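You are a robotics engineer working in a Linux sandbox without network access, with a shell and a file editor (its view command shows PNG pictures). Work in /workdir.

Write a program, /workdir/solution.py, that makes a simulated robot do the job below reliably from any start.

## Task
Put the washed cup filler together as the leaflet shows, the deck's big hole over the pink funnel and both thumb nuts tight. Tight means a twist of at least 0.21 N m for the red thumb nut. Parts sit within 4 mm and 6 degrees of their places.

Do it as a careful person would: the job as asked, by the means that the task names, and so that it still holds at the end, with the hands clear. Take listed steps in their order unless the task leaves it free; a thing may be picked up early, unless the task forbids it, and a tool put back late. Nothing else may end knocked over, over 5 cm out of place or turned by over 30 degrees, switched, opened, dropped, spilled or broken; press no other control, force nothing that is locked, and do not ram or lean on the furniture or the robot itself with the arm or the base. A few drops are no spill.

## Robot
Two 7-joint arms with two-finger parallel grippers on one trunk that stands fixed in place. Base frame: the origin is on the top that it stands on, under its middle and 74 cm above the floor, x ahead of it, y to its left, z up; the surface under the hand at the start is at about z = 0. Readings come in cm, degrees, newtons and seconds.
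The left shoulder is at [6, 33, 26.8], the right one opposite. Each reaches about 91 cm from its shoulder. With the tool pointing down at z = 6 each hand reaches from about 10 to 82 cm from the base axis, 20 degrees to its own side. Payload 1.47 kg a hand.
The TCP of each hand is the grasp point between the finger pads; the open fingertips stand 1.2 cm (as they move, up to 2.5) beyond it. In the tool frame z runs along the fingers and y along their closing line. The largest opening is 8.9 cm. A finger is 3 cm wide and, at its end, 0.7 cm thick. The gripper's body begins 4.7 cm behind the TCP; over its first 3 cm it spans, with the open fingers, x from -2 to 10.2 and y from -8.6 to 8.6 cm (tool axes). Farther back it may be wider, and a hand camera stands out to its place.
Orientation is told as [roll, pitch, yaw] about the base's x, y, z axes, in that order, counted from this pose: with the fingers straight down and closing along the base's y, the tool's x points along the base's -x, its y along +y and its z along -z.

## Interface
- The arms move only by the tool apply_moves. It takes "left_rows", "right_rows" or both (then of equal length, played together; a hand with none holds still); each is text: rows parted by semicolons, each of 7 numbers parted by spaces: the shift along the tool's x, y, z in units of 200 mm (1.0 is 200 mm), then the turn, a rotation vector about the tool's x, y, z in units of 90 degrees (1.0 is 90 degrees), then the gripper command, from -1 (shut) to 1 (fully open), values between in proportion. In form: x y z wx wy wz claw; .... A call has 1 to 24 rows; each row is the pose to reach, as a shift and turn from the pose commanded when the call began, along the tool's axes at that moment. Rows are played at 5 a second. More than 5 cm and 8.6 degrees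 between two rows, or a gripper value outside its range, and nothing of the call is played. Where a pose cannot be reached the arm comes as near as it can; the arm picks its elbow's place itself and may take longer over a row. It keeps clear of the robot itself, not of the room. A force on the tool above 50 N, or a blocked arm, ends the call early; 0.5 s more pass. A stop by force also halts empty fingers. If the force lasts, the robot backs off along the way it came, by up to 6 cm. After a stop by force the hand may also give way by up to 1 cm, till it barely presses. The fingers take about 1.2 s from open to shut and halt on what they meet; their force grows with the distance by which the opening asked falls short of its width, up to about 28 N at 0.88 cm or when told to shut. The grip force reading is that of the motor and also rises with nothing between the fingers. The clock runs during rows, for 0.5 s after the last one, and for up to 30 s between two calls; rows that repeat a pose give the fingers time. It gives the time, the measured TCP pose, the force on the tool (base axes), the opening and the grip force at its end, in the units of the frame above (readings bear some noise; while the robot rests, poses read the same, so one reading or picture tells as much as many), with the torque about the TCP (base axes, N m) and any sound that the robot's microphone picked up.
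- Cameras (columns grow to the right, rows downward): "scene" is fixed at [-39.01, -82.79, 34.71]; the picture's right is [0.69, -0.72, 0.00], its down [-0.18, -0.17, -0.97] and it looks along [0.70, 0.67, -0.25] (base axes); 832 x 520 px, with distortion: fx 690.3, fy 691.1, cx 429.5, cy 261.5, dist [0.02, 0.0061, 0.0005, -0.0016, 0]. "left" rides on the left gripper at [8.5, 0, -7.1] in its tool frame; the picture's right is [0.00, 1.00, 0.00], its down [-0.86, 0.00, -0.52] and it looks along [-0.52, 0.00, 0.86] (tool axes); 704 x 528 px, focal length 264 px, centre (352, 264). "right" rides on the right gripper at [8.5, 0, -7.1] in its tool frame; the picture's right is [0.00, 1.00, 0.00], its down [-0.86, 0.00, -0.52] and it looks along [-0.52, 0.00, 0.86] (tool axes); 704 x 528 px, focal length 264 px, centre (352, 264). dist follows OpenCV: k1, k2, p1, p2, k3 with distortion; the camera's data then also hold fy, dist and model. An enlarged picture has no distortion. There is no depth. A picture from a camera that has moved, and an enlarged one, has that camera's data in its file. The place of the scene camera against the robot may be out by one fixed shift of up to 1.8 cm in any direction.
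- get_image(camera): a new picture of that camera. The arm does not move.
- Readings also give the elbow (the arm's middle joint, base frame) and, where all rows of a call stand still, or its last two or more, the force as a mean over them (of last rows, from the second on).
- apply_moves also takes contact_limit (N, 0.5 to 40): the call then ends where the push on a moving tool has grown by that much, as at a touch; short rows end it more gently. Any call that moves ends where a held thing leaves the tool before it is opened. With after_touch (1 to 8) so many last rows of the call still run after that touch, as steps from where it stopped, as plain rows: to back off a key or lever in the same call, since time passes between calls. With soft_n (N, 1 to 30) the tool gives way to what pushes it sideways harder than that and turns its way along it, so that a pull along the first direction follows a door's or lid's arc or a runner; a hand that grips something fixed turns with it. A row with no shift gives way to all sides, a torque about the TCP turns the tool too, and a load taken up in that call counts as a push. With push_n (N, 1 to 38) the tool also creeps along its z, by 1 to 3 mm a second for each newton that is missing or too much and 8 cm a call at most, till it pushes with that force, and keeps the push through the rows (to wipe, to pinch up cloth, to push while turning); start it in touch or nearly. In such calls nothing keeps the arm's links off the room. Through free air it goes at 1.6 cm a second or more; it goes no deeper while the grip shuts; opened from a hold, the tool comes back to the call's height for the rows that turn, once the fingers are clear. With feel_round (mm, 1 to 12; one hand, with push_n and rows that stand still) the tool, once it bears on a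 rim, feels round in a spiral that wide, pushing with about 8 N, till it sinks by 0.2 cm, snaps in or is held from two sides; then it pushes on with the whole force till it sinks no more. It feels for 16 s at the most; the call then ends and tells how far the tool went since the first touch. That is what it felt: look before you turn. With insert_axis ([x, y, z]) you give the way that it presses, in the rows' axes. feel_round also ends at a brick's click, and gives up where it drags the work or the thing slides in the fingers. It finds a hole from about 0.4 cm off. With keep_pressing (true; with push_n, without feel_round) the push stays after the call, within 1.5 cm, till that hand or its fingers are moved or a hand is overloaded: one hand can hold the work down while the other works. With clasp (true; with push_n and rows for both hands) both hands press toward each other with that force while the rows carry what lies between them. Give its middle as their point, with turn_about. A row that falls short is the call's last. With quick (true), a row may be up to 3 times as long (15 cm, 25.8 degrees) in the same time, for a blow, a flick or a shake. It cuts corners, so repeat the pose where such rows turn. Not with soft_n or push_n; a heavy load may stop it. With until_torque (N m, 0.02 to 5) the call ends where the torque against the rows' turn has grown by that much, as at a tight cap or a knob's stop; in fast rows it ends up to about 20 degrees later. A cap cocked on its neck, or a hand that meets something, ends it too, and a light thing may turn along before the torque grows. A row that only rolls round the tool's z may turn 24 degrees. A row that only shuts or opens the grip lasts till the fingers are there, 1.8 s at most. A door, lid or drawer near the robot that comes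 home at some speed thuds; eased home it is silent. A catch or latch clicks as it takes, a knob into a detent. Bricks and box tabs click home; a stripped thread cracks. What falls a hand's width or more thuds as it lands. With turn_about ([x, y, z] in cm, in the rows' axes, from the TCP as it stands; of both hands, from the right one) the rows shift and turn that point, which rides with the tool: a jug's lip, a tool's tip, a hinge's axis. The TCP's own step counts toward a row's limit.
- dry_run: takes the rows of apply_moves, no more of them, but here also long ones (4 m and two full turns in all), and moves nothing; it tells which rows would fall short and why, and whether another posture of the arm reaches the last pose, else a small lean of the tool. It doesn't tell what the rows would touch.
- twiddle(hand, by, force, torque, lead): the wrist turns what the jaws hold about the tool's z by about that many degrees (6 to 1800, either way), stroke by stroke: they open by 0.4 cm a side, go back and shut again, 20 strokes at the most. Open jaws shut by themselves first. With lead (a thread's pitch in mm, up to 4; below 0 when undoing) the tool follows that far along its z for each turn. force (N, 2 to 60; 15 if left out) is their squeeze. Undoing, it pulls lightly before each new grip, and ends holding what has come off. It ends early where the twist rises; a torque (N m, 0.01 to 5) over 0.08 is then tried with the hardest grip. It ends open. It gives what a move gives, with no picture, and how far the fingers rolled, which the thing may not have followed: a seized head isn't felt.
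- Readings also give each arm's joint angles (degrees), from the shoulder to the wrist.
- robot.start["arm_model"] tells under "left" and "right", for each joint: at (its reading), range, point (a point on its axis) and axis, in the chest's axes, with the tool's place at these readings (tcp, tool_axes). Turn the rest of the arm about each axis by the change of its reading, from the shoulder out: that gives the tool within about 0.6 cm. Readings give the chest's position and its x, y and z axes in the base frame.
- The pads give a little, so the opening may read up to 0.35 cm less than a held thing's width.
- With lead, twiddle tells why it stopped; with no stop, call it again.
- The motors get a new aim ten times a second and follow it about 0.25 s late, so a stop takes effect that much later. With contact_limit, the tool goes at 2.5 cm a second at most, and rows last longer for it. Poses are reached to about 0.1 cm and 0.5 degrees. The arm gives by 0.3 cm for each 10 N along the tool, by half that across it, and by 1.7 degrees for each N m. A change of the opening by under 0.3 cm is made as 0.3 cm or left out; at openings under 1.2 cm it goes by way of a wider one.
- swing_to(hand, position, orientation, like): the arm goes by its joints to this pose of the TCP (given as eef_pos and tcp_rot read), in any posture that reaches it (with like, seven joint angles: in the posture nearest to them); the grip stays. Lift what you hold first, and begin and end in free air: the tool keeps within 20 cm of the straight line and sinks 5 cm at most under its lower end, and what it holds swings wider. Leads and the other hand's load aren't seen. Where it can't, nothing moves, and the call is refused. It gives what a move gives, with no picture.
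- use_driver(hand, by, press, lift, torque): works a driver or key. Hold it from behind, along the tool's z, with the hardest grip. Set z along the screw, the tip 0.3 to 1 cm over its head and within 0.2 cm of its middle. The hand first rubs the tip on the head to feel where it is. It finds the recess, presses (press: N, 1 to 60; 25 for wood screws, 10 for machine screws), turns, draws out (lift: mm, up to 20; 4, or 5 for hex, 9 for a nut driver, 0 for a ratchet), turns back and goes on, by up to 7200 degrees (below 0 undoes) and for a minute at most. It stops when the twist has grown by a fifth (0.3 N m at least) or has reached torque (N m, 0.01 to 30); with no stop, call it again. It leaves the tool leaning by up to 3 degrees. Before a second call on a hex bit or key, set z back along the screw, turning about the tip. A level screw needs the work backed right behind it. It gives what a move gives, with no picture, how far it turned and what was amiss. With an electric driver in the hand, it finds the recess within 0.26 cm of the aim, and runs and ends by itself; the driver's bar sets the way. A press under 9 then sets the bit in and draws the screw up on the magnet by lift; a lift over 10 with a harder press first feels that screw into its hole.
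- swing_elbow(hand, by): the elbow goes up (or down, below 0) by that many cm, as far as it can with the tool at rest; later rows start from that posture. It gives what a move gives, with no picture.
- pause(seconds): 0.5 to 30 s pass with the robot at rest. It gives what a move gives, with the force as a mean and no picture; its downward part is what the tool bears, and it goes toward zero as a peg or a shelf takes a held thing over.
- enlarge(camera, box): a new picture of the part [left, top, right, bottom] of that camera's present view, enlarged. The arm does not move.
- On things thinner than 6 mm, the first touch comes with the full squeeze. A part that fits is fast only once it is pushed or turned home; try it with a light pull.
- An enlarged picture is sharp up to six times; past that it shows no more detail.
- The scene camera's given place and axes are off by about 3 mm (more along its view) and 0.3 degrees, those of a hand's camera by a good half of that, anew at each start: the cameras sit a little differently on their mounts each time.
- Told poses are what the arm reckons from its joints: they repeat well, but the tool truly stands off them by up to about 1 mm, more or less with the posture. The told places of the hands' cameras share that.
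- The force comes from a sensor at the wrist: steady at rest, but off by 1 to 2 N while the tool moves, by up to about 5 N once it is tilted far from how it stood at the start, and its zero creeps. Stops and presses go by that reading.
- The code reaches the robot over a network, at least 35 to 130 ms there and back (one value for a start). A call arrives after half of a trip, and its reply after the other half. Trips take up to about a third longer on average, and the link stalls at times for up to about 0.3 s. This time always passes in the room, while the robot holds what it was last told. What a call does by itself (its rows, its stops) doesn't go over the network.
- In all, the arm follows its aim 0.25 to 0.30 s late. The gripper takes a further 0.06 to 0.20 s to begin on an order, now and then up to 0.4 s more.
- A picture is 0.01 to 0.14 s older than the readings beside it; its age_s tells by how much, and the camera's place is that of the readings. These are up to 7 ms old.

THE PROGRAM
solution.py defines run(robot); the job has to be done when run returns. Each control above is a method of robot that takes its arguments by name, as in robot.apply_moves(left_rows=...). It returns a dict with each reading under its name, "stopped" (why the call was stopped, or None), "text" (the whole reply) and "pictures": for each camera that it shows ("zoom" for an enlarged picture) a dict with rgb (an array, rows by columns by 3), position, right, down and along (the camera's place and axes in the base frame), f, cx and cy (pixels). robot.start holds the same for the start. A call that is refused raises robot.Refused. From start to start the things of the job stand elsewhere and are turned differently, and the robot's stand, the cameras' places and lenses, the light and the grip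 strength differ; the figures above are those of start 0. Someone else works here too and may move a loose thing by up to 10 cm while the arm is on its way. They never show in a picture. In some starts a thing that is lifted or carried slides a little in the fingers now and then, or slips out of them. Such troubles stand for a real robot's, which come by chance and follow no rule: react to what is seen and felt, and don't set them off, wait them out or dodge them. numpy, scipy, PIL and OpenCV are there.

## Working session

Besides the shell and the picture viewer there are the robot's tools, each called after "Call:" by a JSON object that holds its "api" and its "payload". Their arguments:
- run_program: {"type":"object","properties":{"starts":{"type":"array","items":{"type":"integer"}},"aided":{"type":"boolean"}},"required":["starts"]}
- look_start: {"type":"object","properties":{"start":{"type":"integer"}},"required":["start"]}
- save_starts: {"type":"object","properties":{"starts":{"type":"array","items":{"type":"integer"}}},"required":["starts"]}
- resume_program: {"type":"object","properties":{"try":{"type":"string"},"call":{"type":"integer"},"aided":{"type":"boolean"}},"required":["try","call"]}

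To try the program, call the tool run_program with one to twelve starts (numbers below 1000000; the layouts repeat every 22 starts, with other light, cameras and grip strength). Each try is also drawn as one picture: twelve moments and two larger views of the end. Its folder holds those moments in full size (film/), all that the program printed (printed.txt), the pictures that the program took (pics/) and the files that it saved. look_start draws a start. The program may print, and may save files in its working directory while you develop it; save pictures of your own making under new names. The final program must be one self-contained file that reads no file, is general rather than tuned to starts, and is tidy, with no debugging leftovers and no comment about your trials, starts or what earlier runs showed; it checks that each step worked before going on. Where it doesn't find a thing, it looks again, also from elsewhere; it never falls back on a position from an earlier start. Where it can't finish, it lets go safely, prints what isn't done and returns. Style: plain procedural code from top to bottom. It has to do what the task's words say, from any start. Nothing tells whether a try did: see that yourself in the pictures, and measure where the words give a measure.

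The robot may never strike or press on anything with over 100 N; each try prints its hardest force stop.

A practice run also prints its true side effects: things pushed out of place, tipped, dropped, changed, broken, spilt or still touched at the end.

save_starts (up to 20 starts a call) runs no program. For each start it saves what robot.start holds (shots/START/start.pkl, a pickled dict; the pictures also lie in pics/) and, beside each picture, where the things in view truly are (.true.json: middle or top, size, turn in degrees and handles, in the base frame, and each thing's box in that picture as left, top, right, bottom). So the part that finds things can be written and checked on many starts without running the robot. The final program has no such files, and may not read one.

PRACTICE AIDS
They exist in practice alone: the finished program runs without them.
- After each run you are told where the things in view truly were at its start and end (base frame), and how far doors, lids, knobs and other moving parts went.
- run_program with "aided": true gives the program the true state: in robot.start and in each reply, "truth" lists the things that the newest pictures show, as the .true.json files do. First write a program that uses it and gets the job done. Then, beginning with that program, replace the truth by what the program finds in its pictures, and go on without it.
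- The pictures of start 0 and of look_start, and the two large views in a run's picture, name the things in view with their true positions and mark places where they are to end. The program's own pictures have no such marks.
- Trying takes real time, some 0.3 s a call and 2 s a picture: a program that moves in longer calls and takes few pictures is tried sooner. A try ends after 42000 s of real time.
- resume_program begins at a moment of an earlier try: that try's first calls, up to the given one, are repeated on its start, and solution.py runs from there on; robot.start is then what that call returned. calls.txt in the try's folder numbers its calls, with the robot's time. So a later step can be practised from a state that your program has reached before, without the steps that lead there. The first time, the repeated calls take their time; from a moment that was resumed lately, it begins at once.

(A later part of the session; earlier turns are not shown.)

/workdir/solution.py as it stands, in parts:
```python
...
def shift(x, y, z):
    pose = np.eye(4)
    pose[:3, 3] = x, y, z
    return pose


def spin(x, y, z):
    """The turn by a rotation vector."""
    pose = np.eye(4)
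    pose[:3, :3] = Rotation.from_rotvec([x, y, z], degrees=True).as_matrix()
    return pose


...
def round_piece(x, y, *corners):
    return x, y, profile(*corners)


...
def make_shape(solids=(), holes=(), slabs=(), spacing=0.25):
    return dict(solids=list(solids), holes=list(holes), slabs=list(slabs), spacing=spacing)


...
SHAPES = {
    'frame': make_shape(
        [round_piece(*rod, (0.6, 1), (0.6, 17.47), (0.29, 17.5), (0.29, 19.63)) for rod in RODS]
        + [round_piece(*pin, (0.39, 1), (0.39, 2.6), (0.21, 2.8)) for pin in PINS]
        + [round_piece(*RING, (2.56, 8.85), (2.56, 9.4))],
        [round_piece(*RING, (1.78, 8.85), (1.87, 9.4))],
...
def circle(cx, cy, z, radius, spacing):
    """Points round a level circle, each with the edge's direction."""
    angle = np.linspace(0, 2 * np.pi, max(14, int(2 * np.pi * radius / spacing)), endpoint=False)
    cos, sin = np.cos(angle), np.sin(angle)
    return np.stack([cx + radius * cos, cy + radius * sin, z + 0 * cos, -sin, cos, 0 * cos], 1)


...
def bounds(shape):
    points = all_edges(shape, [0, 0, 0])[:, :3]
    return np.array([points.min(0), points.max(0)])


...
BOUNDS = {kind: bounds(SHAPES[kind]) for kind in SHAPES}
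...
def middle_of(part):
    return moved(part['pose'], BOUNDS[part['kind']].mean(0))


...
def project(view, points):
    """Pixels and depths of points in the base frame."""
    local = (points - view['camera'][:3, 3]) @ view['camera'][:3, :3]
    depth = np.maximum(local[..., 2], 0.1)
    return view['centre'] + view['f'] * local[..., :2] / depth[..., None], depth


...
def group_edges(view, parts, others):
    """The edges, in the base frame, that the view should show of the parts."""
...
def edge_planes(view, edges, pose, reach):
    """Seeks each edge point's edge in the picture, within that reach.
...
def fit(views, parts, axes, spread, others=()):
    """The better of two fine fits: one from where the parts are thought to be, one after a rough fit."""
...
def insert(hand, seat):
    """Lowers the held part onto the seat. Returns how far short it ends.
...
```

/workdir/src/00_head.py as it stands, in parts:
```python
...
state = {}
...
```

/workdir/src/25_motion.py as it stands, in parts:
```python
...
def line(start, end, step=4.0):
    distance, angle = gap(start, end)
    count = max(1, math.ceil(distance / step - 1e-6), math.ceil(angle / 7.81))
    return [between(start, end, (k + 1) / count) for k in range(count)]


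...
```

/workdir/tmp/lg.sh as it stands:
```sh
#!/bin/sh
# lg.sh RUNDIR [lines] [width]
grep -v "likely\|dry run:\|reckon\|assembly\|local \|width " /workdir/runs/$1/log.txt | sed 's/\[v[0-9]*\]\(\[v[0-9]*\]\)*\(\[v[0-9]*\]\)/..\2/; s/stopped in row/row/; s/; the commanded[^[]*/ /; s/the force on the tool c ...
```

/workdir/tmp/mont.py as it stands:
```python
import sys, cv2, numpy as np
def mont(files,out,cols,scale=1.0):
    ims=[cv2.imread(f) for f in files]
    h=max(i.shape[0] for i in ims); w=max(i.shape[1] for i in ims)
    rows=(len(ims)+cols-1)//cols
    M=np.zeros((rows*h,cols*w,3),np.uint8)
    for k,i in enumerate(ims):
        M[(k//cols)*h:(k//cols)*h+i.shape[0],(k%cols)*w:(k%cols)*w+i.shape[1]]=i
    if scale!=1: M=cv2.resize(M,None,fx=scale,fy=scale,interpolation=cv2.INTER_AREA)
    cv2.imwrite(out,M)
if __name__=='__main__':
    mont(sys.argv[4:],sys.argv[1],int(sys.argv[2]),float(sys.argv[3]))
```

View /workdir/runs/030_start27/film.png

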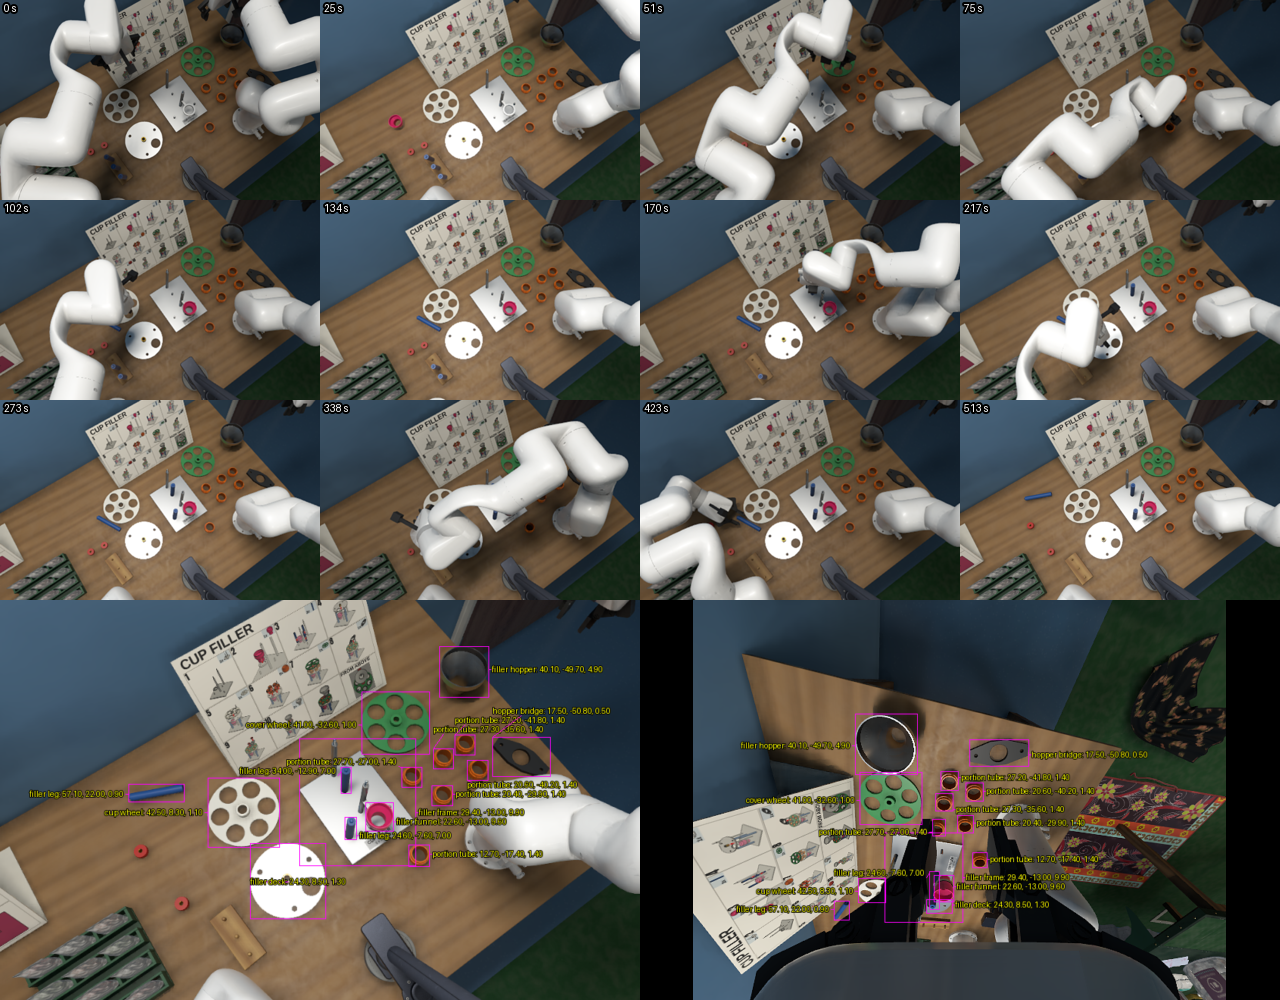

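```bash
cd /workdir && sh tmp/lg.sh 030_start27 400 200 | grep -v "   way\|stray.*fit 0.[0-4]" | sed -n '8,125p'
```

```text
[v27]   check [-0.01 -0.02 -0.02] [ 0.2 -0.1 -0. ] fit 0.98
== 1 leg time 82 calls 59
grasp left cost 4.6 lean 0 pick [ 21. -27. 207.] 180 put [ 54. -59.  89.] 180 yaw 30 j3 26.6
[v28]   before grasp [24.72 23.56  1.2 ] moved [0.05 0.  ] fit 0.94
   heard thud 102.3
   stopped: row 10 (left hand): the held thing left the tool [0.1, -0.1, -0.1] [32.82, 9.85, 27.17]
TROUBLE the left arm did not get where it was sent (row 10 (left hand): the held thing left the tool 
== 1 leg time 104 calls 72
..[v40]   stray leg [33.44 14.52  0.76] tilt 88.9 fit 0.90 False
   spots [array([48., 31.,  0.]), array([57., 22.,  0.]), array([53., 42.,  0.])]
no way for leg cost 43.2
no way for leg cost 43.2
no way for leg cost 43.2
   spots [array([48., 31.,  0.]), array([57., 22.,  0.]), array([53., 42.,  0.])]
grasp left cost 21.7 lean 126 pick [ 35. -27. 232.] 138 put [ 41.  -4. 230.] 144 yaw 200 j3 7.9
[v41]   before grasp [33.42 14.35  0.76] moved [0.17 0.72] fit 0.95
   stopped: row 8 (left hand): touch [-0.1, 0.1, 0.7] [36.85, 16.82, 3.43]
TROUBLE the hand did not get down to the leg
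== 1 leg time 129 calls 90
grasp right cost 6.8 lean 10 pick [ 58.  76. 246.] 170 put [ 34.  36. 256.] 170 yaw 140 j3 -11.3
calibrated right [-0.09  0.21 -0.37  0.07 -0.17  0.32] [ 27.76 -13.03] -0.26 score 0.79
..[v45]   before grasp [20.37 23.09  1.2 ] moved [0.03 0.  ] fit 0.96
[v46]   in hand [-0.    0.03 -0.02] [-0. -0. -0.] fit 0.94 1.78
[v48]   in hand [-0.    0.01 -0.07] [-0.1 -0.  -0.1] fit 0.88 1.78
[v49]   stopped: row 12 (right hand): touch [-0.2, -0.3, 0.0] [33.64, -12.71, 12.96]
   pressed, left 0.11 [-0.2, -0.3, 0.0] [-0.04, 0.03, 0.02]
[v50]   check [-0.04 -0.04 -0.02] [-0.2  0.2  0. ] fit 0.92
== 2 leg time 178 calls 123
grasp left cost 4.0 lean -18 pick [ 15. -45. 195.] 162 put [ 44. -65. 294.] 162 yaw 230 j3 -8.1
[v51]   before grasp [15.93 22.81  1.2 ] moved [0.04 0.  ] fit 0.94
   heard thud 202.9
   stopped: row 9 (left hand): the held thing left the tool [0.0, 0.4, 0.4] [25.01, 5.62, 26.78]
TROUBLE the left arm did not get where it was sent (row 9 (left hand): the held thing left the tool 
== 2 leg time 204 calls 138
..[v59]   stray leg [22.96 10.47  0.67] tilt 0.1 fit 0.95 False
grasp left cost 1.2 lean 0 pick [ 28. -53. 154.] 180 put [ 45. -65. 155.] 180 yaw 90 j3 3.3
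[v60]   before grasp [22.97 10.42  0.67] moved [0.05 0.  ] fit 0.95
..[v62]   in hand [-0.08  0.07  0.16] [0.4 0.1 0. ] fit 0.93 1.78
..[v65]   in hand [ 0.06  0.02 -0.04] [-0.1 -0.1 -0. ] fit 0.88 1.78
[v66]   pressed, left 0.01 [-0.3, 1.6, 4.2] [0.11, 0.05, 0.01]
[v67]   check [-0.01 -0.01 -0.  ] [ 0.2 -0.1 -0. ] fit 0.94
== 3 leg time 242 calls 167
   spots [array([48., 31.,  0.]), array([57., 22.,  0.]), array([53., 42.,  0.])]
grasp left cost 15.1 lean -36 pick [ 37. -24.  50.] 127 put [42. -5. 81.] 144 yaw 50 j3 -7.2
[v68]   before grasp [33.49 14.44  0.76] moved [0.11 0.12] fit 0.82
   stopped: row 9 (left hand): touch [0.3, 0.3, 0.8] [40.84, 18.09, 3.5]
TROUBLE the hand did not get down to the leg
== 3 leg time 261 calls 178
   spots [array([50., 30.,  0.]), array([58., 21.,  0.]), array([55., 41.,  0.])]
no way for leg cost 22.8
no way for leg cost 22.8
no way for leg cost 22.8
   spots [array([50., 30.,  0.]), array([58., 21.,  0.]), array([55., 41.,  0.])]
grasp right cost 22.6 lean 126 pick [ 59.  58. 212.] 138 put [ 76.  55. 189.] 144 yaw 200 j3 -12.5
[v69]   before grasp [33.49 14.37  0.76] moved [0.07 0.03] fit 0.89
   stopped: row 9 (right hand): touch [1.3, -1.4, 0.6] [37.1, 16.94, 3.34]
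TROUBLE the hand did not get down to the leg
== 3 leg time 292 calls 194
   spots [array([48., 31.,  0.]), array([57., 23.,  0.]), array([53., 42.,  0.])]
no way for leg cost 21.9
no way for leg cost 21.9
no way for leg cost 21.9
   spots [array([48., 31.,  0.]), array([57., 23.,  0.]), array([53., 42.,  0.])]
grasp left cost 22.6 lean 72 pick [ 37. -25. 231.] 163 put [ 43.  -2. 228.] 162 yaw 200 j3 18.7
[v70]   before grasp [33.56 14.46  0.76] moved [0.1 0. ] fit 0.89
   stopped: row 9 (left hand): touch [-0.3, -0.1, 0.6] [39.82, 17.46, 3.59]
TROUBLE the hand did not get down to the leg
== 3 leg time 321 calls 209
   spots [array([50., 30.,  0.]), array([58., 21.,  0.]), array([55., 41.,  0.])]
no way for leg cost 27.8
no way for leg cost 27.8
no way for leg cost 27.8
   spots [array([50., 30.,  0.]), array([58., 21.,  0.]), array([55., 41.,  0.])]
grasp right cost 29.6 lean 126 pick [ 59.  58. 212.] 138 put [ 76.  55. 189.] 144 yaw 200 j3 -14.6
[v71]   before grasp [33.48 14.33  0.76] moved [0.16 0.26] fit 0.89
   stopped: row 9 (right hand): touch [1.4, -1.7, 0.7] [37.14, 16.95, 3.31]
TROUBLE the hand did not get down to the leg
== 3 leg time 348 calls 223
   spots [array([47., 31.,  0.]), array([56., 23.,  0.]), array([52., 42.,  0.]), array([61., 34.,  0.])]
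no way for leg cost 25.6
no way for leg cost 25.5
no way for leg cost 25.5
no way for leg cost 25.5
   spots [array([47., 31.,  0.]), array([56., 23.,  0.]), array([52., 42.,  0.]), array([61., 34.,  0.])]
grasp left cost 26.0 lean -72 pick [ 37. -25.  51.] 163 put [41. -2. 78.] 162 yaw 50 j3 17.7
[v72]   before grasp [33.47 14.48  0.76] moved [0.06 0.15] fit 0.98
   stopped: row 8 (left hand): touch [-0.4, 0.5, 0.3] [39.65, 17.44, 3.61]
TROUBLE the hand did not get down to the leg
== 3 leg time 377 calls 237
   spots [array([47., 31.,  0.]), array([56., 23.,  0.]), array([54., 41.,  0.])]
no way for leg cost 36.2
no way for leg cost 36.2
no way for leg cost 36.2
   spots [array([47., 31.,  0.]), array([56., 23.,  0.]), array([54., 41.,  0.])]
no way for leg cost 30.3
no way for leg cost 30.2
no way for leg cost 33.2
   spots [array([47., 31.,  0.]), array([56., 23.,  0.]), array([54., 41.,  0.])]
no way for leg cost 36.2
no way for leg cost 36.2
no way for leg cost 36.2
   spots [array([47., 31.,  0.]), array([56., 23.,  0.]), array([54., 41.,  0.]), array([13., -1.,  0.])]
grasp left cost 0.2 lean 0 pick [ 27. -21. 101.] 180 put [ 41.  -3. 103.] 180 yaw 100 j3 18.7
[v73]   before grasp [31.61 23.33 -0.  ] moved [0.03 0.  ] fit 0.91
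[v74]   in hand [ 0.   -0.04 -0.04] [ 0.3 -0.  -0. ] fit 0.92 2.83
   stopped: row 12 (left hand): touch [-0.2, 0.1, -0.8] [47.1, 30.96, 2.96]
   set down [47.07 30.99 -0.05] 0.0 [-0.2, 0.1, -0.8]
   spots [array([58., 22.,  0.]), array([55., 42.,  0.])]
grasp left cost 16.6 lean -36 pick [ 37. -24.  50.] 126 put [ 53. -14.  80.] 144 yaw 40 j3 14.1
[v75]   before grasp [33.52 14.43  0.76] moved [0.09 0.  ] fit 0.83
   stopped: row 9 (left hand): touch [-0.3, -0.1, 0.9] [40.41, 18.06, 3.15]
TROUBLE the hand did not get down to the leg
== 3 leg time 430 calls 267
   spots [array([57., 22.,  0.]), array([55., 42.,  0.])]
no way for leg cost 18.1
no way for leg cost 18.1
   spots [array([57., 22.,  0.]), array([55., 42.,  0.])]
grasp left cost 19.2 lean 72 pick [ 37. -25. 231.] 160 put [ 52. -11. 258.] 162 yaw 220 j3 13.3
```

```bash
cd /workdir && sh tmp/lg.sh 030_start27 400 230 | grep -v "   way\|stray.*fit 0.[0-4]" | sed -n '126,170p'; cd runs/030_start27; python3 ../../tmp/mont.py ../../tmp/m.png 3 0.6 v040.jpg v041.jpg v068.jpg v070.jpg v072.jpg v075.jpg; ls pics | tail -3; head -3 calls.txt | cut -c1-200
```

```text
[v76]   before grasp [33.57 14.43  0.76] moved [0.09 0.09] fit 0.93
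   stopped: row 8 (left hand): touch [-0.8, 0.1, 0.6] [39.6, 17.7, 3.23]
..[v78]   in hand [-0.03  0.13  0.08] [ 0.  -1.3  0.3] fit 0.92 1.78
   stopped: row 12 (left hand): touch [0.0, -0.1, -0.6] [57.41, 22.86, 3.51]
   set down [54.71 16.52  0.89] 89.9 [0.0, -0.1, -0.6]
..[v94]   stray leg [54.63 16.49  0.78] tilt 89.0 fit 0.88 False
   stray leg [54.63 16.49  0.8 ] tilt 89.1 fit 0.87 True
   spots [array([55., 42.,  0.])]
grasp left cost 4.2 lean -45 pick [ 52. -11.  77.] 136 put [49.  8. 78.] 135 yaw 20 j3 12.7
   stopped: row 4 (left hand): the arm was blocked (hand on something outside) [0.5, -0.3, -0.1] [59.25, 26.32, 16.69]
TROUBLE the left arm did not get where it was sent (row 4 (left hand): the arm was blocked (hand on something outside) 
== 3 leg time 485 calls 302
   spots [array([55., 42.,  0.])]
grasp left cost 8.8 lean 54 pick [ 53. -11. 258.] 145 put [ 49.   8. 259.] 126 yaw 200 j3 13.5
   stopped: row 12 (left hand): the arm was blocked (hand on something outside) [-0.1, 0.2, -0.7] [56.41, 21.56, 30.75]
TROUBLE the left arm did not get where it was sent (row 12 (left hand): the arm was blocked (hand on something outside) 
== 3 leg time 495 calls 307
   spots [array([55., 42.,  0.])]
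grasp left cost 8.8 lean 54 pick [ 53. -11. 258.] 145 put [ 49.   8. 259.] 126 yaw 200 j3 13.4
   stopped: row 13 (left hand): the arm was blocked [0.3, 0.2, -0.6] [57.79, 21.81, 29.92]
TROUBLE the left arm did not get where it was sent (row 13 (left hand): the arm was blocked 
== 3 leg time 506 calls 312
   stopped: row 3 (left hand): the arm was blocked (hand on something outside) [0.0, 0.1, -0.5] [57.6, 22.23, 29.93]
TROUBLE the left arm did not get where it was sent (row 3 (left hand): the arm was blocked (hand on something outside) 
346_zoom.png
351_zoom.json
351_zoom.png
1 5.0 s apply_moves
2 6.3 s swing_elbow
3 7.2 s swing_elbow
```

View /workdir/tmp/m.png

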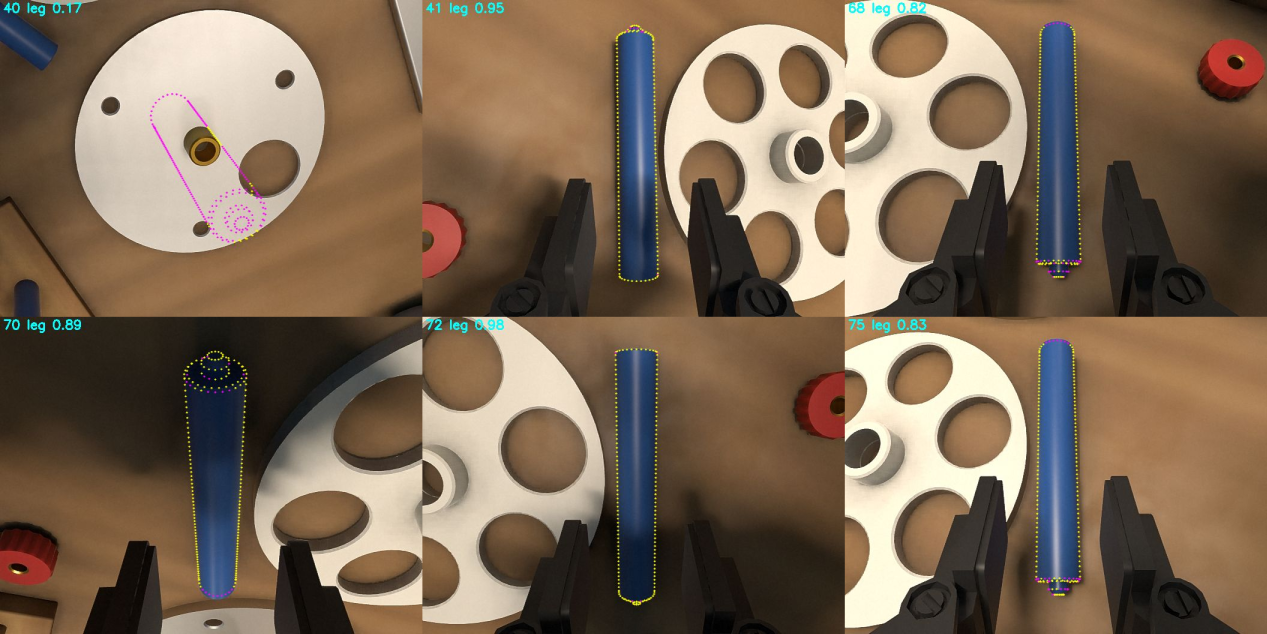

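```bash
cd /workdir && sh tmp/lg.sh 030_start29 900 170 | grep -v "   way\|stray.*fit 0.[0-4]\|spots\|no way" | awk '/== 15/{f=1} f' | head -130; cat > tmp/edge.py <<'EOF'
import pickle,glob,numpy as np,re,cv2
tiles=[]
for d in sorted(glob.glob('runs/02[0-9]_start*')+glob.glob('runs/030*'))[-24:]:
    fs=sorted(glob.glob(d+'/state*.pkl'),key=lambda f:int(re.findall(r'state(\d+)',f)[0]))
    if len(fs)<2: continue
    s=pickle.load(open(fs[1],'rb')); h=s['harmless']
    im=cv2.resize(np.uint8(h[::-1,::-1])*255,None,fx=2,fy=2,interpolation=0); im=cv2.cvtColor(im,cv2.COLOR_GRAY2BGR)
    for x in (0,60,70,80): cv2.line(im,(0,(89-x)*2),(340,(89-x)*2),(0,0,255),1)
    cv2.putText(im,d[5:],(5,195),0,.5,(0,255,0),1); tiles.append(im)
tiles=tiles[-16:]
while len(tiles)%4: tiles.append(tiles[0]*0)
cv2.imwrite('tmp/m.png',np.vstack([np.hstack(tiles[i:i+4]) for i in range(0,len(tiles),4)]))
EOF
python3 tmp/edge.py
```

```text
== 15 nut time 728 calls 410
grasp right cost 4.0 lean 0 pick [ 52.  58. 268.] 180 put [ 32.   0. 270.] 180 yaw 90 j3 10.4
[v123]   before grasp [33.23 11.4   0.  ] moved [0.01 0.  ] fit 0.96
   heard thud 745.8
   stopped: row 14 (right hand): the held thing left the tool [-0.5, 1.1, 0.2] [42.84, -16.51, 24.87]
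TROUBLE the right arm did not get where it was sent (row 14 (right hand): the held thing left the tool 
== 15 nut time 747 calls 422
..[v139]   stray nut [45.08 -7.35  0.02] tilt 2.6 fit 0.66 False
   stray nut [45.07 -7.26  1.57] tilt 176.8 fit 0.62 True
grasp right cost 4.2 lean 0 pick [ 47.  33. 268.] 180 put [ 32.   0. 270.] 180 yaw 90 j3 17.8
[v140]   before grasp [45.23 -7.46 -0.  ] moved [0.16 0.  ] fit 0.82
..[v142]   in hand [-0.38 -0.02  0.5 ] [-0.3 -3.3 -0. ] fit 0.83 2.83
TROUBLE the nut has slid in the fingers
[v143]   in hand [ 0.   -0.02  0.05] [-0.4 -0.  -0. ] fit 0.87 2.83
   stopped: row 14 (right hand): touch [0.0, 0.5, 0.9] [45.42, -7.67, 2.94]
   set down [45.33 -7.49 -0.43] 0.9 [0.0, 0.5, 0.9]
== 15 nut time 793 calls 454
grasp right cost 6.2 lean 0 pick [ 47.  33. 237.] 180 put [ 32.   0. 270.] 180 yaw 90 j3 38.5
..[v145]   recheck nut [45.2 -7.5] fit 0.70
[v146]   before grasp [45.59 -7.68 -0.  ] moved [0.18 0.  ] fit 0.69
..[v148]   in hand [-0.37 -0.04  0.41] [-0.1 -3.2 -0.2] fit 0.91 2.76
TROUBLE the nut has slid in the fingers
[v149]   in hand [-0.   -0.01  0.02] [-0.1 -0.   0. ] fit 0.80 2.76
   stopped: row 14 (right hand): touch [-0.1, 0.2, 0.5] [45.82, -7.79, 2.98]
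   set down [45.65 -7.72 -0.39] 0.6 [-0.1, 0.2, 0.5]
== 15 nut time 825 calls 475
grasp right cost 8.3 lean 0 pick [47. 33. 97.] 180 put [32.  0. 90.] 180 yaw 270 j3 39.7
[v150]   before grasp [45.68 -7.57 -0.  ] moved [0.11 0.  ] fit 0.78
[v151]   in hand [-0.    0.04  0.12] [0.3 0.  0. ] fit 0.82 2.81
..[v154]   in hand [-0.3  -0.07  0.32] [ 0.2 -1.9  0. ] fit 0.77 2.81
TROUBLE the nut has slid in the fingers
..[v156]   in hand [-0.01 -0.03  0.03] [ 0.6 -1.1  0. ] fit 0.81 2.81
   stopped: row 14 (right hand): touch [0.2, 0.6, 1.4] [45.61, -7.43, 2.93]
   set down [45.72 -7.53 -0.38] 1.0 [0.2, 0.6, 1.4]
== 15 nut time 864 calls 499
grasp right cost 10.2 lean 0 pick [ 47.  33. 127.] 180 put [32.  0. 90.] 180 yaw 270 j3 40.0
[v157]   before grasp [45.67 -7.22 -0.  ] moved [0.14 0.  ] fit 0.81
..[v159]   in hand [-0.37  0.09  0.41] [ 0.2 -3.1  0.1] fit 0.85 2.81
TROUBLE the nut has slid in the fingers
[v160]   in hand [-0.   -0.05 -0.03] [ 0.2 -0.   0. ] fit 0.88 2.81
   stopped: row 14 (right hand): touch [0.2, 0.7, 0.8] [45.68, -7.02, 2.9]
   set down [45.7  -7.22 -0.34] 0.7 [0.2, 0.7, 0.8]
== 15 nut time 895 calls 519
grasp right cost 12.4 lean 0 pick [ 47.  33. 157.] 180 put [32.  0. 90.] 180 yaw 270 j3 41.7
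[v161]   before grasp [45.81 -6.98 -0.  ] moved [0.12 0.  ] fit 0.79
..[v163]   in hand [-0.21  0.02  0.33] [ 0.2  1.  -0. ] fit 0.85 2.83
..[v166]   in hand [-0.03 -0.04  0.11] [ 0.2 -3.2 -1.3] fit 0.87 2.83
[v167]   stopped: row 7 (right hand): touch [-0.7, 0.3, 0.8] [38.22, -32.8, 22.57]
   stopped: row 3 (right hand): touch [-0.8, 0.0, 0.7] [38.21, -32.81, 22.55]
   pressed, left 0.25 [-0.8, 0.0, 0.7] [-0.08, 0.0, 0.02]
   twiddle the grip shut on nothing 310.0 2 [38.15, -33.26, 23.1] [-1.3, -0.9, 138.6] 0.0 -0.09, 0.04, 0.01] | right_grip_width: 0.0 | right_grip_force: 20.1 | right_join
   twiddle the jaws are shut, and hold nothing 0.0 0 [38.16, -33.29, 23.1] [-1.4, -0.9, 138.5] 0.0 .0, 0.01] | right_grip_width: 0.0 | right_grip_force: 20.1 | right_join
   twiddle the jaws are shut, and hold nothing 0.0 0 [38.16, -33.29, 23.09] [-1.4, -0.9, 138.5] 0.0 03, 0.01] | right_grip_width: 0.0 | right_grip_force: 20.2 | right_joi
   twiddle the jaws are shut, and hold nothing 0.0 0 [38.16, -33.29, 23.09] [-1.4, -0.9, 138.5] 0.0 01, 0.01] | right_grip_width: 0.0 | right_grip_force: 19.9 | right_joi
   twiddle the jaws are shut, and hold nothing 0.0 0 [38.16, -33.29, 23.09] [-1.4, -0.9, 138.5] 0.0 03, 0.01] | right_grip_width: 0.0 | right_grip_force: 19.6 | right_joi
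   twiddle the jaws are shut, and hold nothing 0.0 0 [38.16, -33.29, 23.09] [-1.4, -0.9, 138.5] 0.0 .05, 0.0] | right_grip_width: 0.0 | right_grip_force: 19.8 | right_joi
[v168]   check [-0.02 -0.01  0.39] [3.5 0.  0. ] fit 0.81
[v170]   check [ 0.09 -0.05  0.65] [1.1 4.3 0. ] fit 0.76
TROUBLE the nut does not sit in its place
== 15 nut time 960 calls 552
..[v190]   stray nut [ 38.22 -32.97  20.57] tilt 179.4 fit 0.68 False
   stray nut [ 38.12 -33.    18.85] tilt 6.2 fit 0.68 True
   stray nut [ 38.12 -33.01  18.85] tilt 6.4 fit 0.65 True
   stray nut [ 37.55 -33.    19.17] tilt 49.8 fit 0.54 True
grasp right cost 8.9 lean 144 pick [ 32.   2. 106.] 145 put [ 40.  43. 107.] 126 yaw 220 j3 4.3
..[v192]   recheck nut [ 38.2 -33. ] fit 0.72
[v193]   before grasp [ 38.23 -33.1   20.57] moved [0.05 0.  ] fit 0.70
   stopped: row 3 (right hand): touch [0.6, 1.2, -0.8] [38.43, -32.25, 22.06]
TROUBLE the nut did not come up with the hand
== 15 nut time 995 calls 582
grasp right cost 11.5 lean 144 pick [ 33.   1. 145.] 144 put [ 40.  43. 107.] 126 yaw 220 j3 4.5
[v194]   before grasp [ 38.14 -33.05  20.57] moved [0.06 0.  ] fit 0.69
..[v196]   in hand [ 0.05  0.08 -0.06] [-0.  -0.2  0.9] fit 0.86 2.76
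   stopped: row 5 (right hand): touch [0.1, 0.2, 0.8] [34.99, -6.0, 2.73]
   set down [34.38 -4.67  2.  ] 90.4 [0.1, 0.2, 0.8]
..[v216]   stray nut [34.01 -4.71  1.43] tilt 89.9 fit 0.76 False
   stray nut [34.01 -4.71  1.45] tilt 89.9 fit 0.75 True
   stray nut [33.11 -3.24  1.4 ] tilt 82.0 fit 0.61 True
grasp right cost 8.7 lean 54 pick [ 41.  49. 109.] 144 put [27. 58. 88.] 126 yaw 210 j3 34.2
[v217]   before grasp [34.01 -4.66  1.43] moved [0.03 0.43] fit 0.88
..[v219]   in hand [-0.06 -0.07  0.07] [ 0.1  3.9 -0.2] fit 0.93 2.88
   stopped: row 3 (right hand): the held thing left the tool [0.0, 0.3, 0.7] [20.33, -9.8, 6.23]
   set down [18.92 -8.97  3.26] 2.7 [0.0, 0.3, 0.7]
..[v239]   stray nut [20.17 -5.18 -0.18] tilt 4.3 fit 0.63 False
   stray nut [20.25 -5.18  1.49] tilt 177.7 fit 0.59 False
..[v259]   stray nut [20.36 -5.13 -0.19] tilt 5.0 fit 0.62 False
   stray nut [20.31 -5.22  1.45] tilt 178.3 fit 0.59 False
..[v279]   stray nut [20.3  -4.94 -0.35] tilt 8.9 fit 0.66 False
   stray nut [20.28 -5.13  1.35] tilt 177.7 fit 0.64 True
   stray nut [19.96 -4.51 -0.16] tilt 50.5 fit 0.54 True
grasp right cost 4.6 lean 0 pick [ 31.  63. 147.] 171 put [32.  0. 90.] 180 yaw 270 j3 6.6
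[v280]   before grasp [20.22 -5.13 -0.35] moved [0.11 2.03] fit 0.76
   stopped: row 5 (right hand): touch [0.1, 0.4, 1.3] [20.32, -5.54, 2.63]
..[v282]   in hand [ 0.19 -0.03 -0.32] [-0.1  4.9  0. ] fit 0.82 2.88
TROUBLE the nut has slid in the fingers
..[v284]   in hand [-0.08 -0.02  0.09] [-0.7  1.6 -0.3] fit 0.79 2.88
   stopped: row 6 (right hand): touch [-0.1, 0.9, 0.6] [20.31, -5.47, 2.95]
   set down [20.27 -5.11  0.07] 9.2 [-0.1, 0.9, 0.6]
== 15 nut time 1148 calls 697
..[v304]   stray nut [20.24 -5.28 -0.27] tilt 5.2 fit 0.61 False
   stray nut [20.3  -5.21  1.43] tilt 177.4 fit 0.61 False
   stray nut [20.24 -5.27 -0.29] tilt 4.5 fit 0.57 False
..[v324]   stray nut [20.42 -5.3  -0.16] tilt 7.4 fit 0.69 False
   stray nut [20.43 -5.32 -0.17] tilt 7.7 fit 0.68 True
   stray nut [20.35 -5.22  1.47] tilt 178.6 fit 0.63 True
   stray nut [20.75 -4.94 -0.19] tilt 33.7 fit 0.50 True
grasp right cost 6.4 lean 0 pick [ 31.  63. 101.] 173 put [32.  0. 90.] 180 yaw 270 j3 -16.2
[v325]   before grasp [20.35 -5.24 -0.16] moved [0.08 0.37] fit 0.73
..[v327]   in hand [-0.06  0.   -0.01] [ 0.2  4.7 -0. ] fit 0.86 2.76
TROUBLE the nut has slid in the fingers
..[v329]   in hand [-0.11 -0.06  0.11] [ 0.2 -0.4 -0. ] fit 0.88 2.76
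   stopped: row 9 (right hand): touch [-0.2, 0.9, 0.7] [19.96, -4.88, 2.78]
   set down [20.42 -5.2  -0.06] 7.5 [-0.2, 0.9, 0.7]
== 15 nut time 1204 calls 745
..[v349]   stray nut [20.16 -4.95  1.46] tilt 178.1 fit 0.66 False
   stray nut [20.1  -5.   -0.16] tilt 5.5 fit 0.65 True
   stray nut [20.09 -5.   -0.16] tilt 5.2 fit 0.62 True
grasp right cost 7.2 lean 144 pick [ 32.  62. 212.] 146 put [ 45.  50. 210.] 126 yaw 170 j3 2.9
[v350]   before grasp [20.08 -5.07  1.46] moved [0.05 0.  ] fit 0.69
..[v352]   in hand [ 0.05 -0.04 -0.12] [-0.4 -1.3  0.3] fit 0.87 2.81
   stopped: row 7 (right hand): touch [-0.6, 0.3, 1.1] [34.93, 1.31, 2.73]
   set down [36.29  1.79  1.9 ] 90.3 [-0.6, 0.3, 1.1]
..[v372]   stray nut [36.49  1.54  1.42] tilt 89.5 fit 0.73 False
   stray nut [36.48  1.55  1.43] tilt 89.5 fit 0.68 True
   stray nut [38.13  2.1   1.3 ] tilt 83.0 fit 0.62 True
grasp left cost 8.1 lean 54 pick [ 45. -43. 242.] 144 put [ 44. -70. 269.] 126 yaw 180 j3 42.6
[v373]   before grasp [36.54  1.54  1.42] moved [0.09 2.03] fit 0.90
..[v375]   in hand [-0.07  0.06  0.12] [-0.2  1.7 -0.3] fit 0.94 2.88
   stopped: row 11 (left hand): touch [-0.8, -1.8, 0.4] [21.46, -8.53, 3.11]
   set down [23.   -8.06 -0.01] 0.0 [-0.8, -1.8, 0.4]
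```

View /workdir/tmp/m.png

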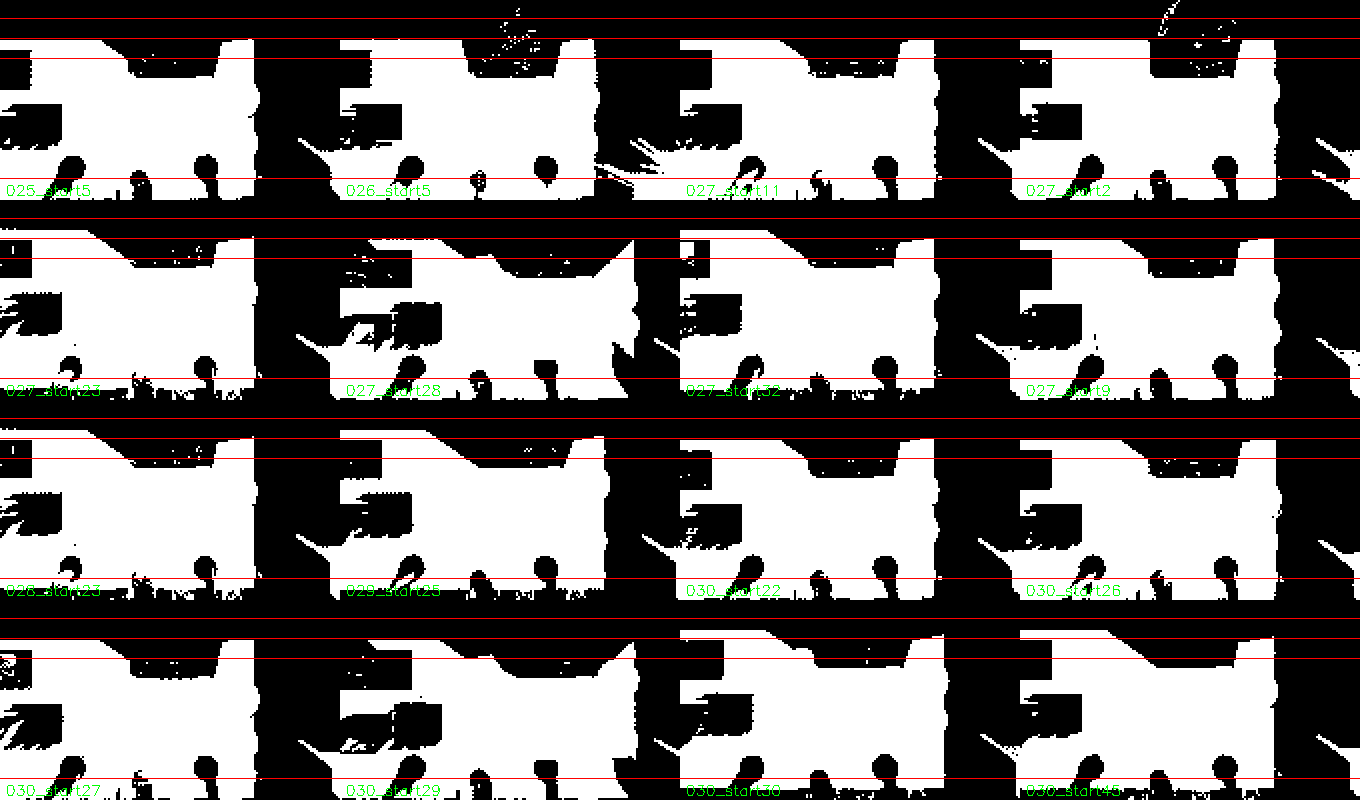

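```bash
cd /workdir/runs/030_start29; grep -n "v13[0-9]\]\|v140" log.txt | cut -c1-200 | head -4; python3 ../../tmp/mont.py ../../tmp/m.png 4 0.5 v123.jpg v126.jpg v127.jpg v130.jpg v131.jpg v140.jpg v142.jpg v350.jpg v373.jpg v375.jpg v280.jpg v193.jpg; sh ../../tmp/lg.sh 030_start29 900 170 | grep -v "   way\|stray.*fit 0.[0-4]\|spots\|no way" | tail -24 | head -14
```

```text
240:[v124][v125][v126][v127][v128][v129][v130][v131][v132][v133][v134][v135][v136][v137][v138][v139]   stray nut [45.08 -7.35  0.02] tilt 2.6 fit 0.66 False
245:[v140]   before grasp [45.23 -7.46 -0.  ] moved [0.16 0.  ] fit 0.82
grasp left cost 8.1 lean 54 pick [ 45. -43. 242.] 144 put [ 44. -70. 269.] 126 yaw 180 j3 42.6
[v373]   before grasp [36.54  1.54  1.42] moved [0.09 2.03] fit 0.90
..[v375]   in hand [-0.07  0.06  0.12] [-0.2  1.7 -0.3] fit 0.94 2.88
   stopped: row 11 (left hand): touch [-0.8, -1.8, 0.4] [21.46, -8.53, 3.11]
   set down [23.   -8.06 -0.01] 0.0 [-0.8, -1.8, 0.4]
grasp right cost 4.6 lean 0 pick [ 30.  56. 267.] 180 put [ 32.   0. 270.] 180 yaw 90 j3 -14.3
[v376]   before grasp [23.06 -7.91  0.  ] moved [0. 0.] fit 0.94
..[v378]   in hand [ 0.   -0.08 -0.05] [ 0.2 -0.   0.2] fit 0.95 2.81
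..[v381]   in hand [-0.03 -0.   -0.  ] [ 0.1  0.  -1. ] fit 0.96 2.81
[v382]   stopped: row 6 (right hand): touch [-0.6, 0.5, 1.4] [38.29, -32.78, 22.67]
   stopped: row 4 (right hand): touch [-0.2, 0.4, 1.3] [38.31, -32.78, 22.67]
   pressed, left 0.73 [-0.2, 0.4, 1.3] [-0.02, -0.04, 0.0]
   felt round, left 0.10 row 2 (right hand): it sank and bears again, or is held from two sides [-0.08, -0.19, -0.62] [0.2, 0.5, 1.8]
   twiddle None 1030.0 7 [38.2, -32.85, 21.55] [0.3, 0.2, -41.4] 4.2 , 0.51, 0.81] | right_wrist_torque: [-0.05, 0.0, 0.0] | right_grip_width: 4.2 | right_grip_force: 0.1
```

View /workdir/tmp/m.png

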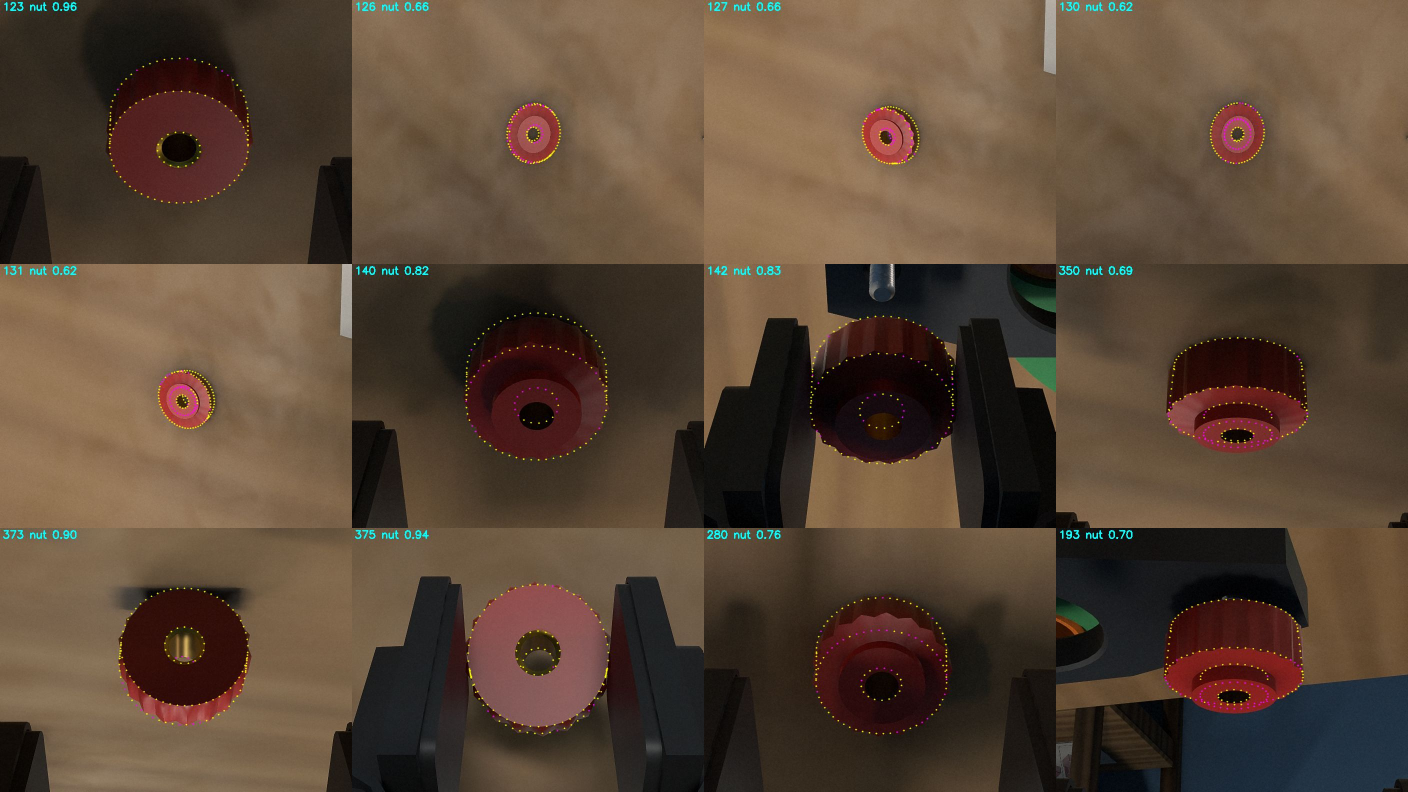

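```bash
cd /workdir && cat > tmp/nutfit.py <<'EOF'
import sys,os,pickle,numpy as np,cv2
os.chdir('/workdir/tmp'); sys.path.insert(0,'/workdir')
import solution as S
from solution import *
def load(f):
    v=pickle.load(open(f,'rb')); v['rgb']=cv2.imdecode(v['jpg'],1)[...,::-1].copy()
    soft=cv2.GaussianBlur(np.sqrt(v['rgb'].astype(np.float32))*16,(0,0),1.1)
    v['slopes']=(cv2.Sobel(soft,-1,1,0)/8,cv2.Sobel(soft,-1,0,1)/8); return v
def setnut(sol,hole):
    S.SHAPES['nut']=make_shape([round_piece(0,0,*sol)],[round_piece(0,0,*hole)],spacing=0.15)
    S.BOUNDS['nut']=bounds(S.SHAPES['nut'])
def draw(v,part,size=450):
    e=group_edges(v,[part],[]); ok=edge_planes(v,e,np.eye(4),0.06)[0]; px=project(v,e[:,:3])[0]
    c=(px.min(0)+px.max(0))/2; k=size/(np.ptp(px,axis=0).max()*1.25)
    M=np.array([[k,0,size/2-k*(c[0]-.5)],[0,k,size/2-k*(c[1]-.5)]])
    im=cv2.warpAffine(np.uint8((v['rgb'][...,::-1]/255)**.55*255),M,(size,size),flags=cv2.INTER_CUBIC)
    for u,o in zip((px-c)*k+size/2,ok): cv2.circle(im,(int(u[0]*8),int(u[1]*8)),9,(0,255,255) if o else (255,255,0),-1,cv2.LINE_AA,3)
    return im
if __name__=='__main__':
    setnut(eval(sys.argv[1]),eval(sys.argv[2]))
    tiles=[]
    for n,inv in ((140,1),(350,1),(280,1),(193,0),(123,0),(373,0)):
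        v=load('../runs/030_start29/v%03d.pkl'%n); pose=v['pose']
        if inv: pose=shift(*middle_of(dict(kind='nut',pose=pose))[:2],S.BOUNDS['nut'][1,2])@spin(0,180,0)
        p=dict(kind='nut',pose=pose); m,s=fit([v],[p],shift(*middle_of(p)),[.6,.6,.1,0,0,0]); p['pose']=m@pose
        print(n,np.round(p['pose'][:3,3],2),round(s,2)); tiles.append(draw(v,p))
    cv2.imwrite('m.png',np.vstack([np.hstack(tiles[:3]),np.hstack(tiles[3:])]))
EOF
python3 tmp/nutfit.py "[(0.85,0),(0.85,0.3),(1.43,0.45),(1.35,1.5)]" "[(0.31,0),(0.42,1.5)]"
```

```text
140 [45.15 -7.35  1.65] 0.83
350 [20.26 -4.96  1.59] 0.9
280 [20.25 -5.13  1.62] 0.93
193 [ 38.29 -32.85  20.72] 0.91
123 [33.27 11.38  0.07] 0.97
373 [36.44  1.51  1.38] 0.93
```

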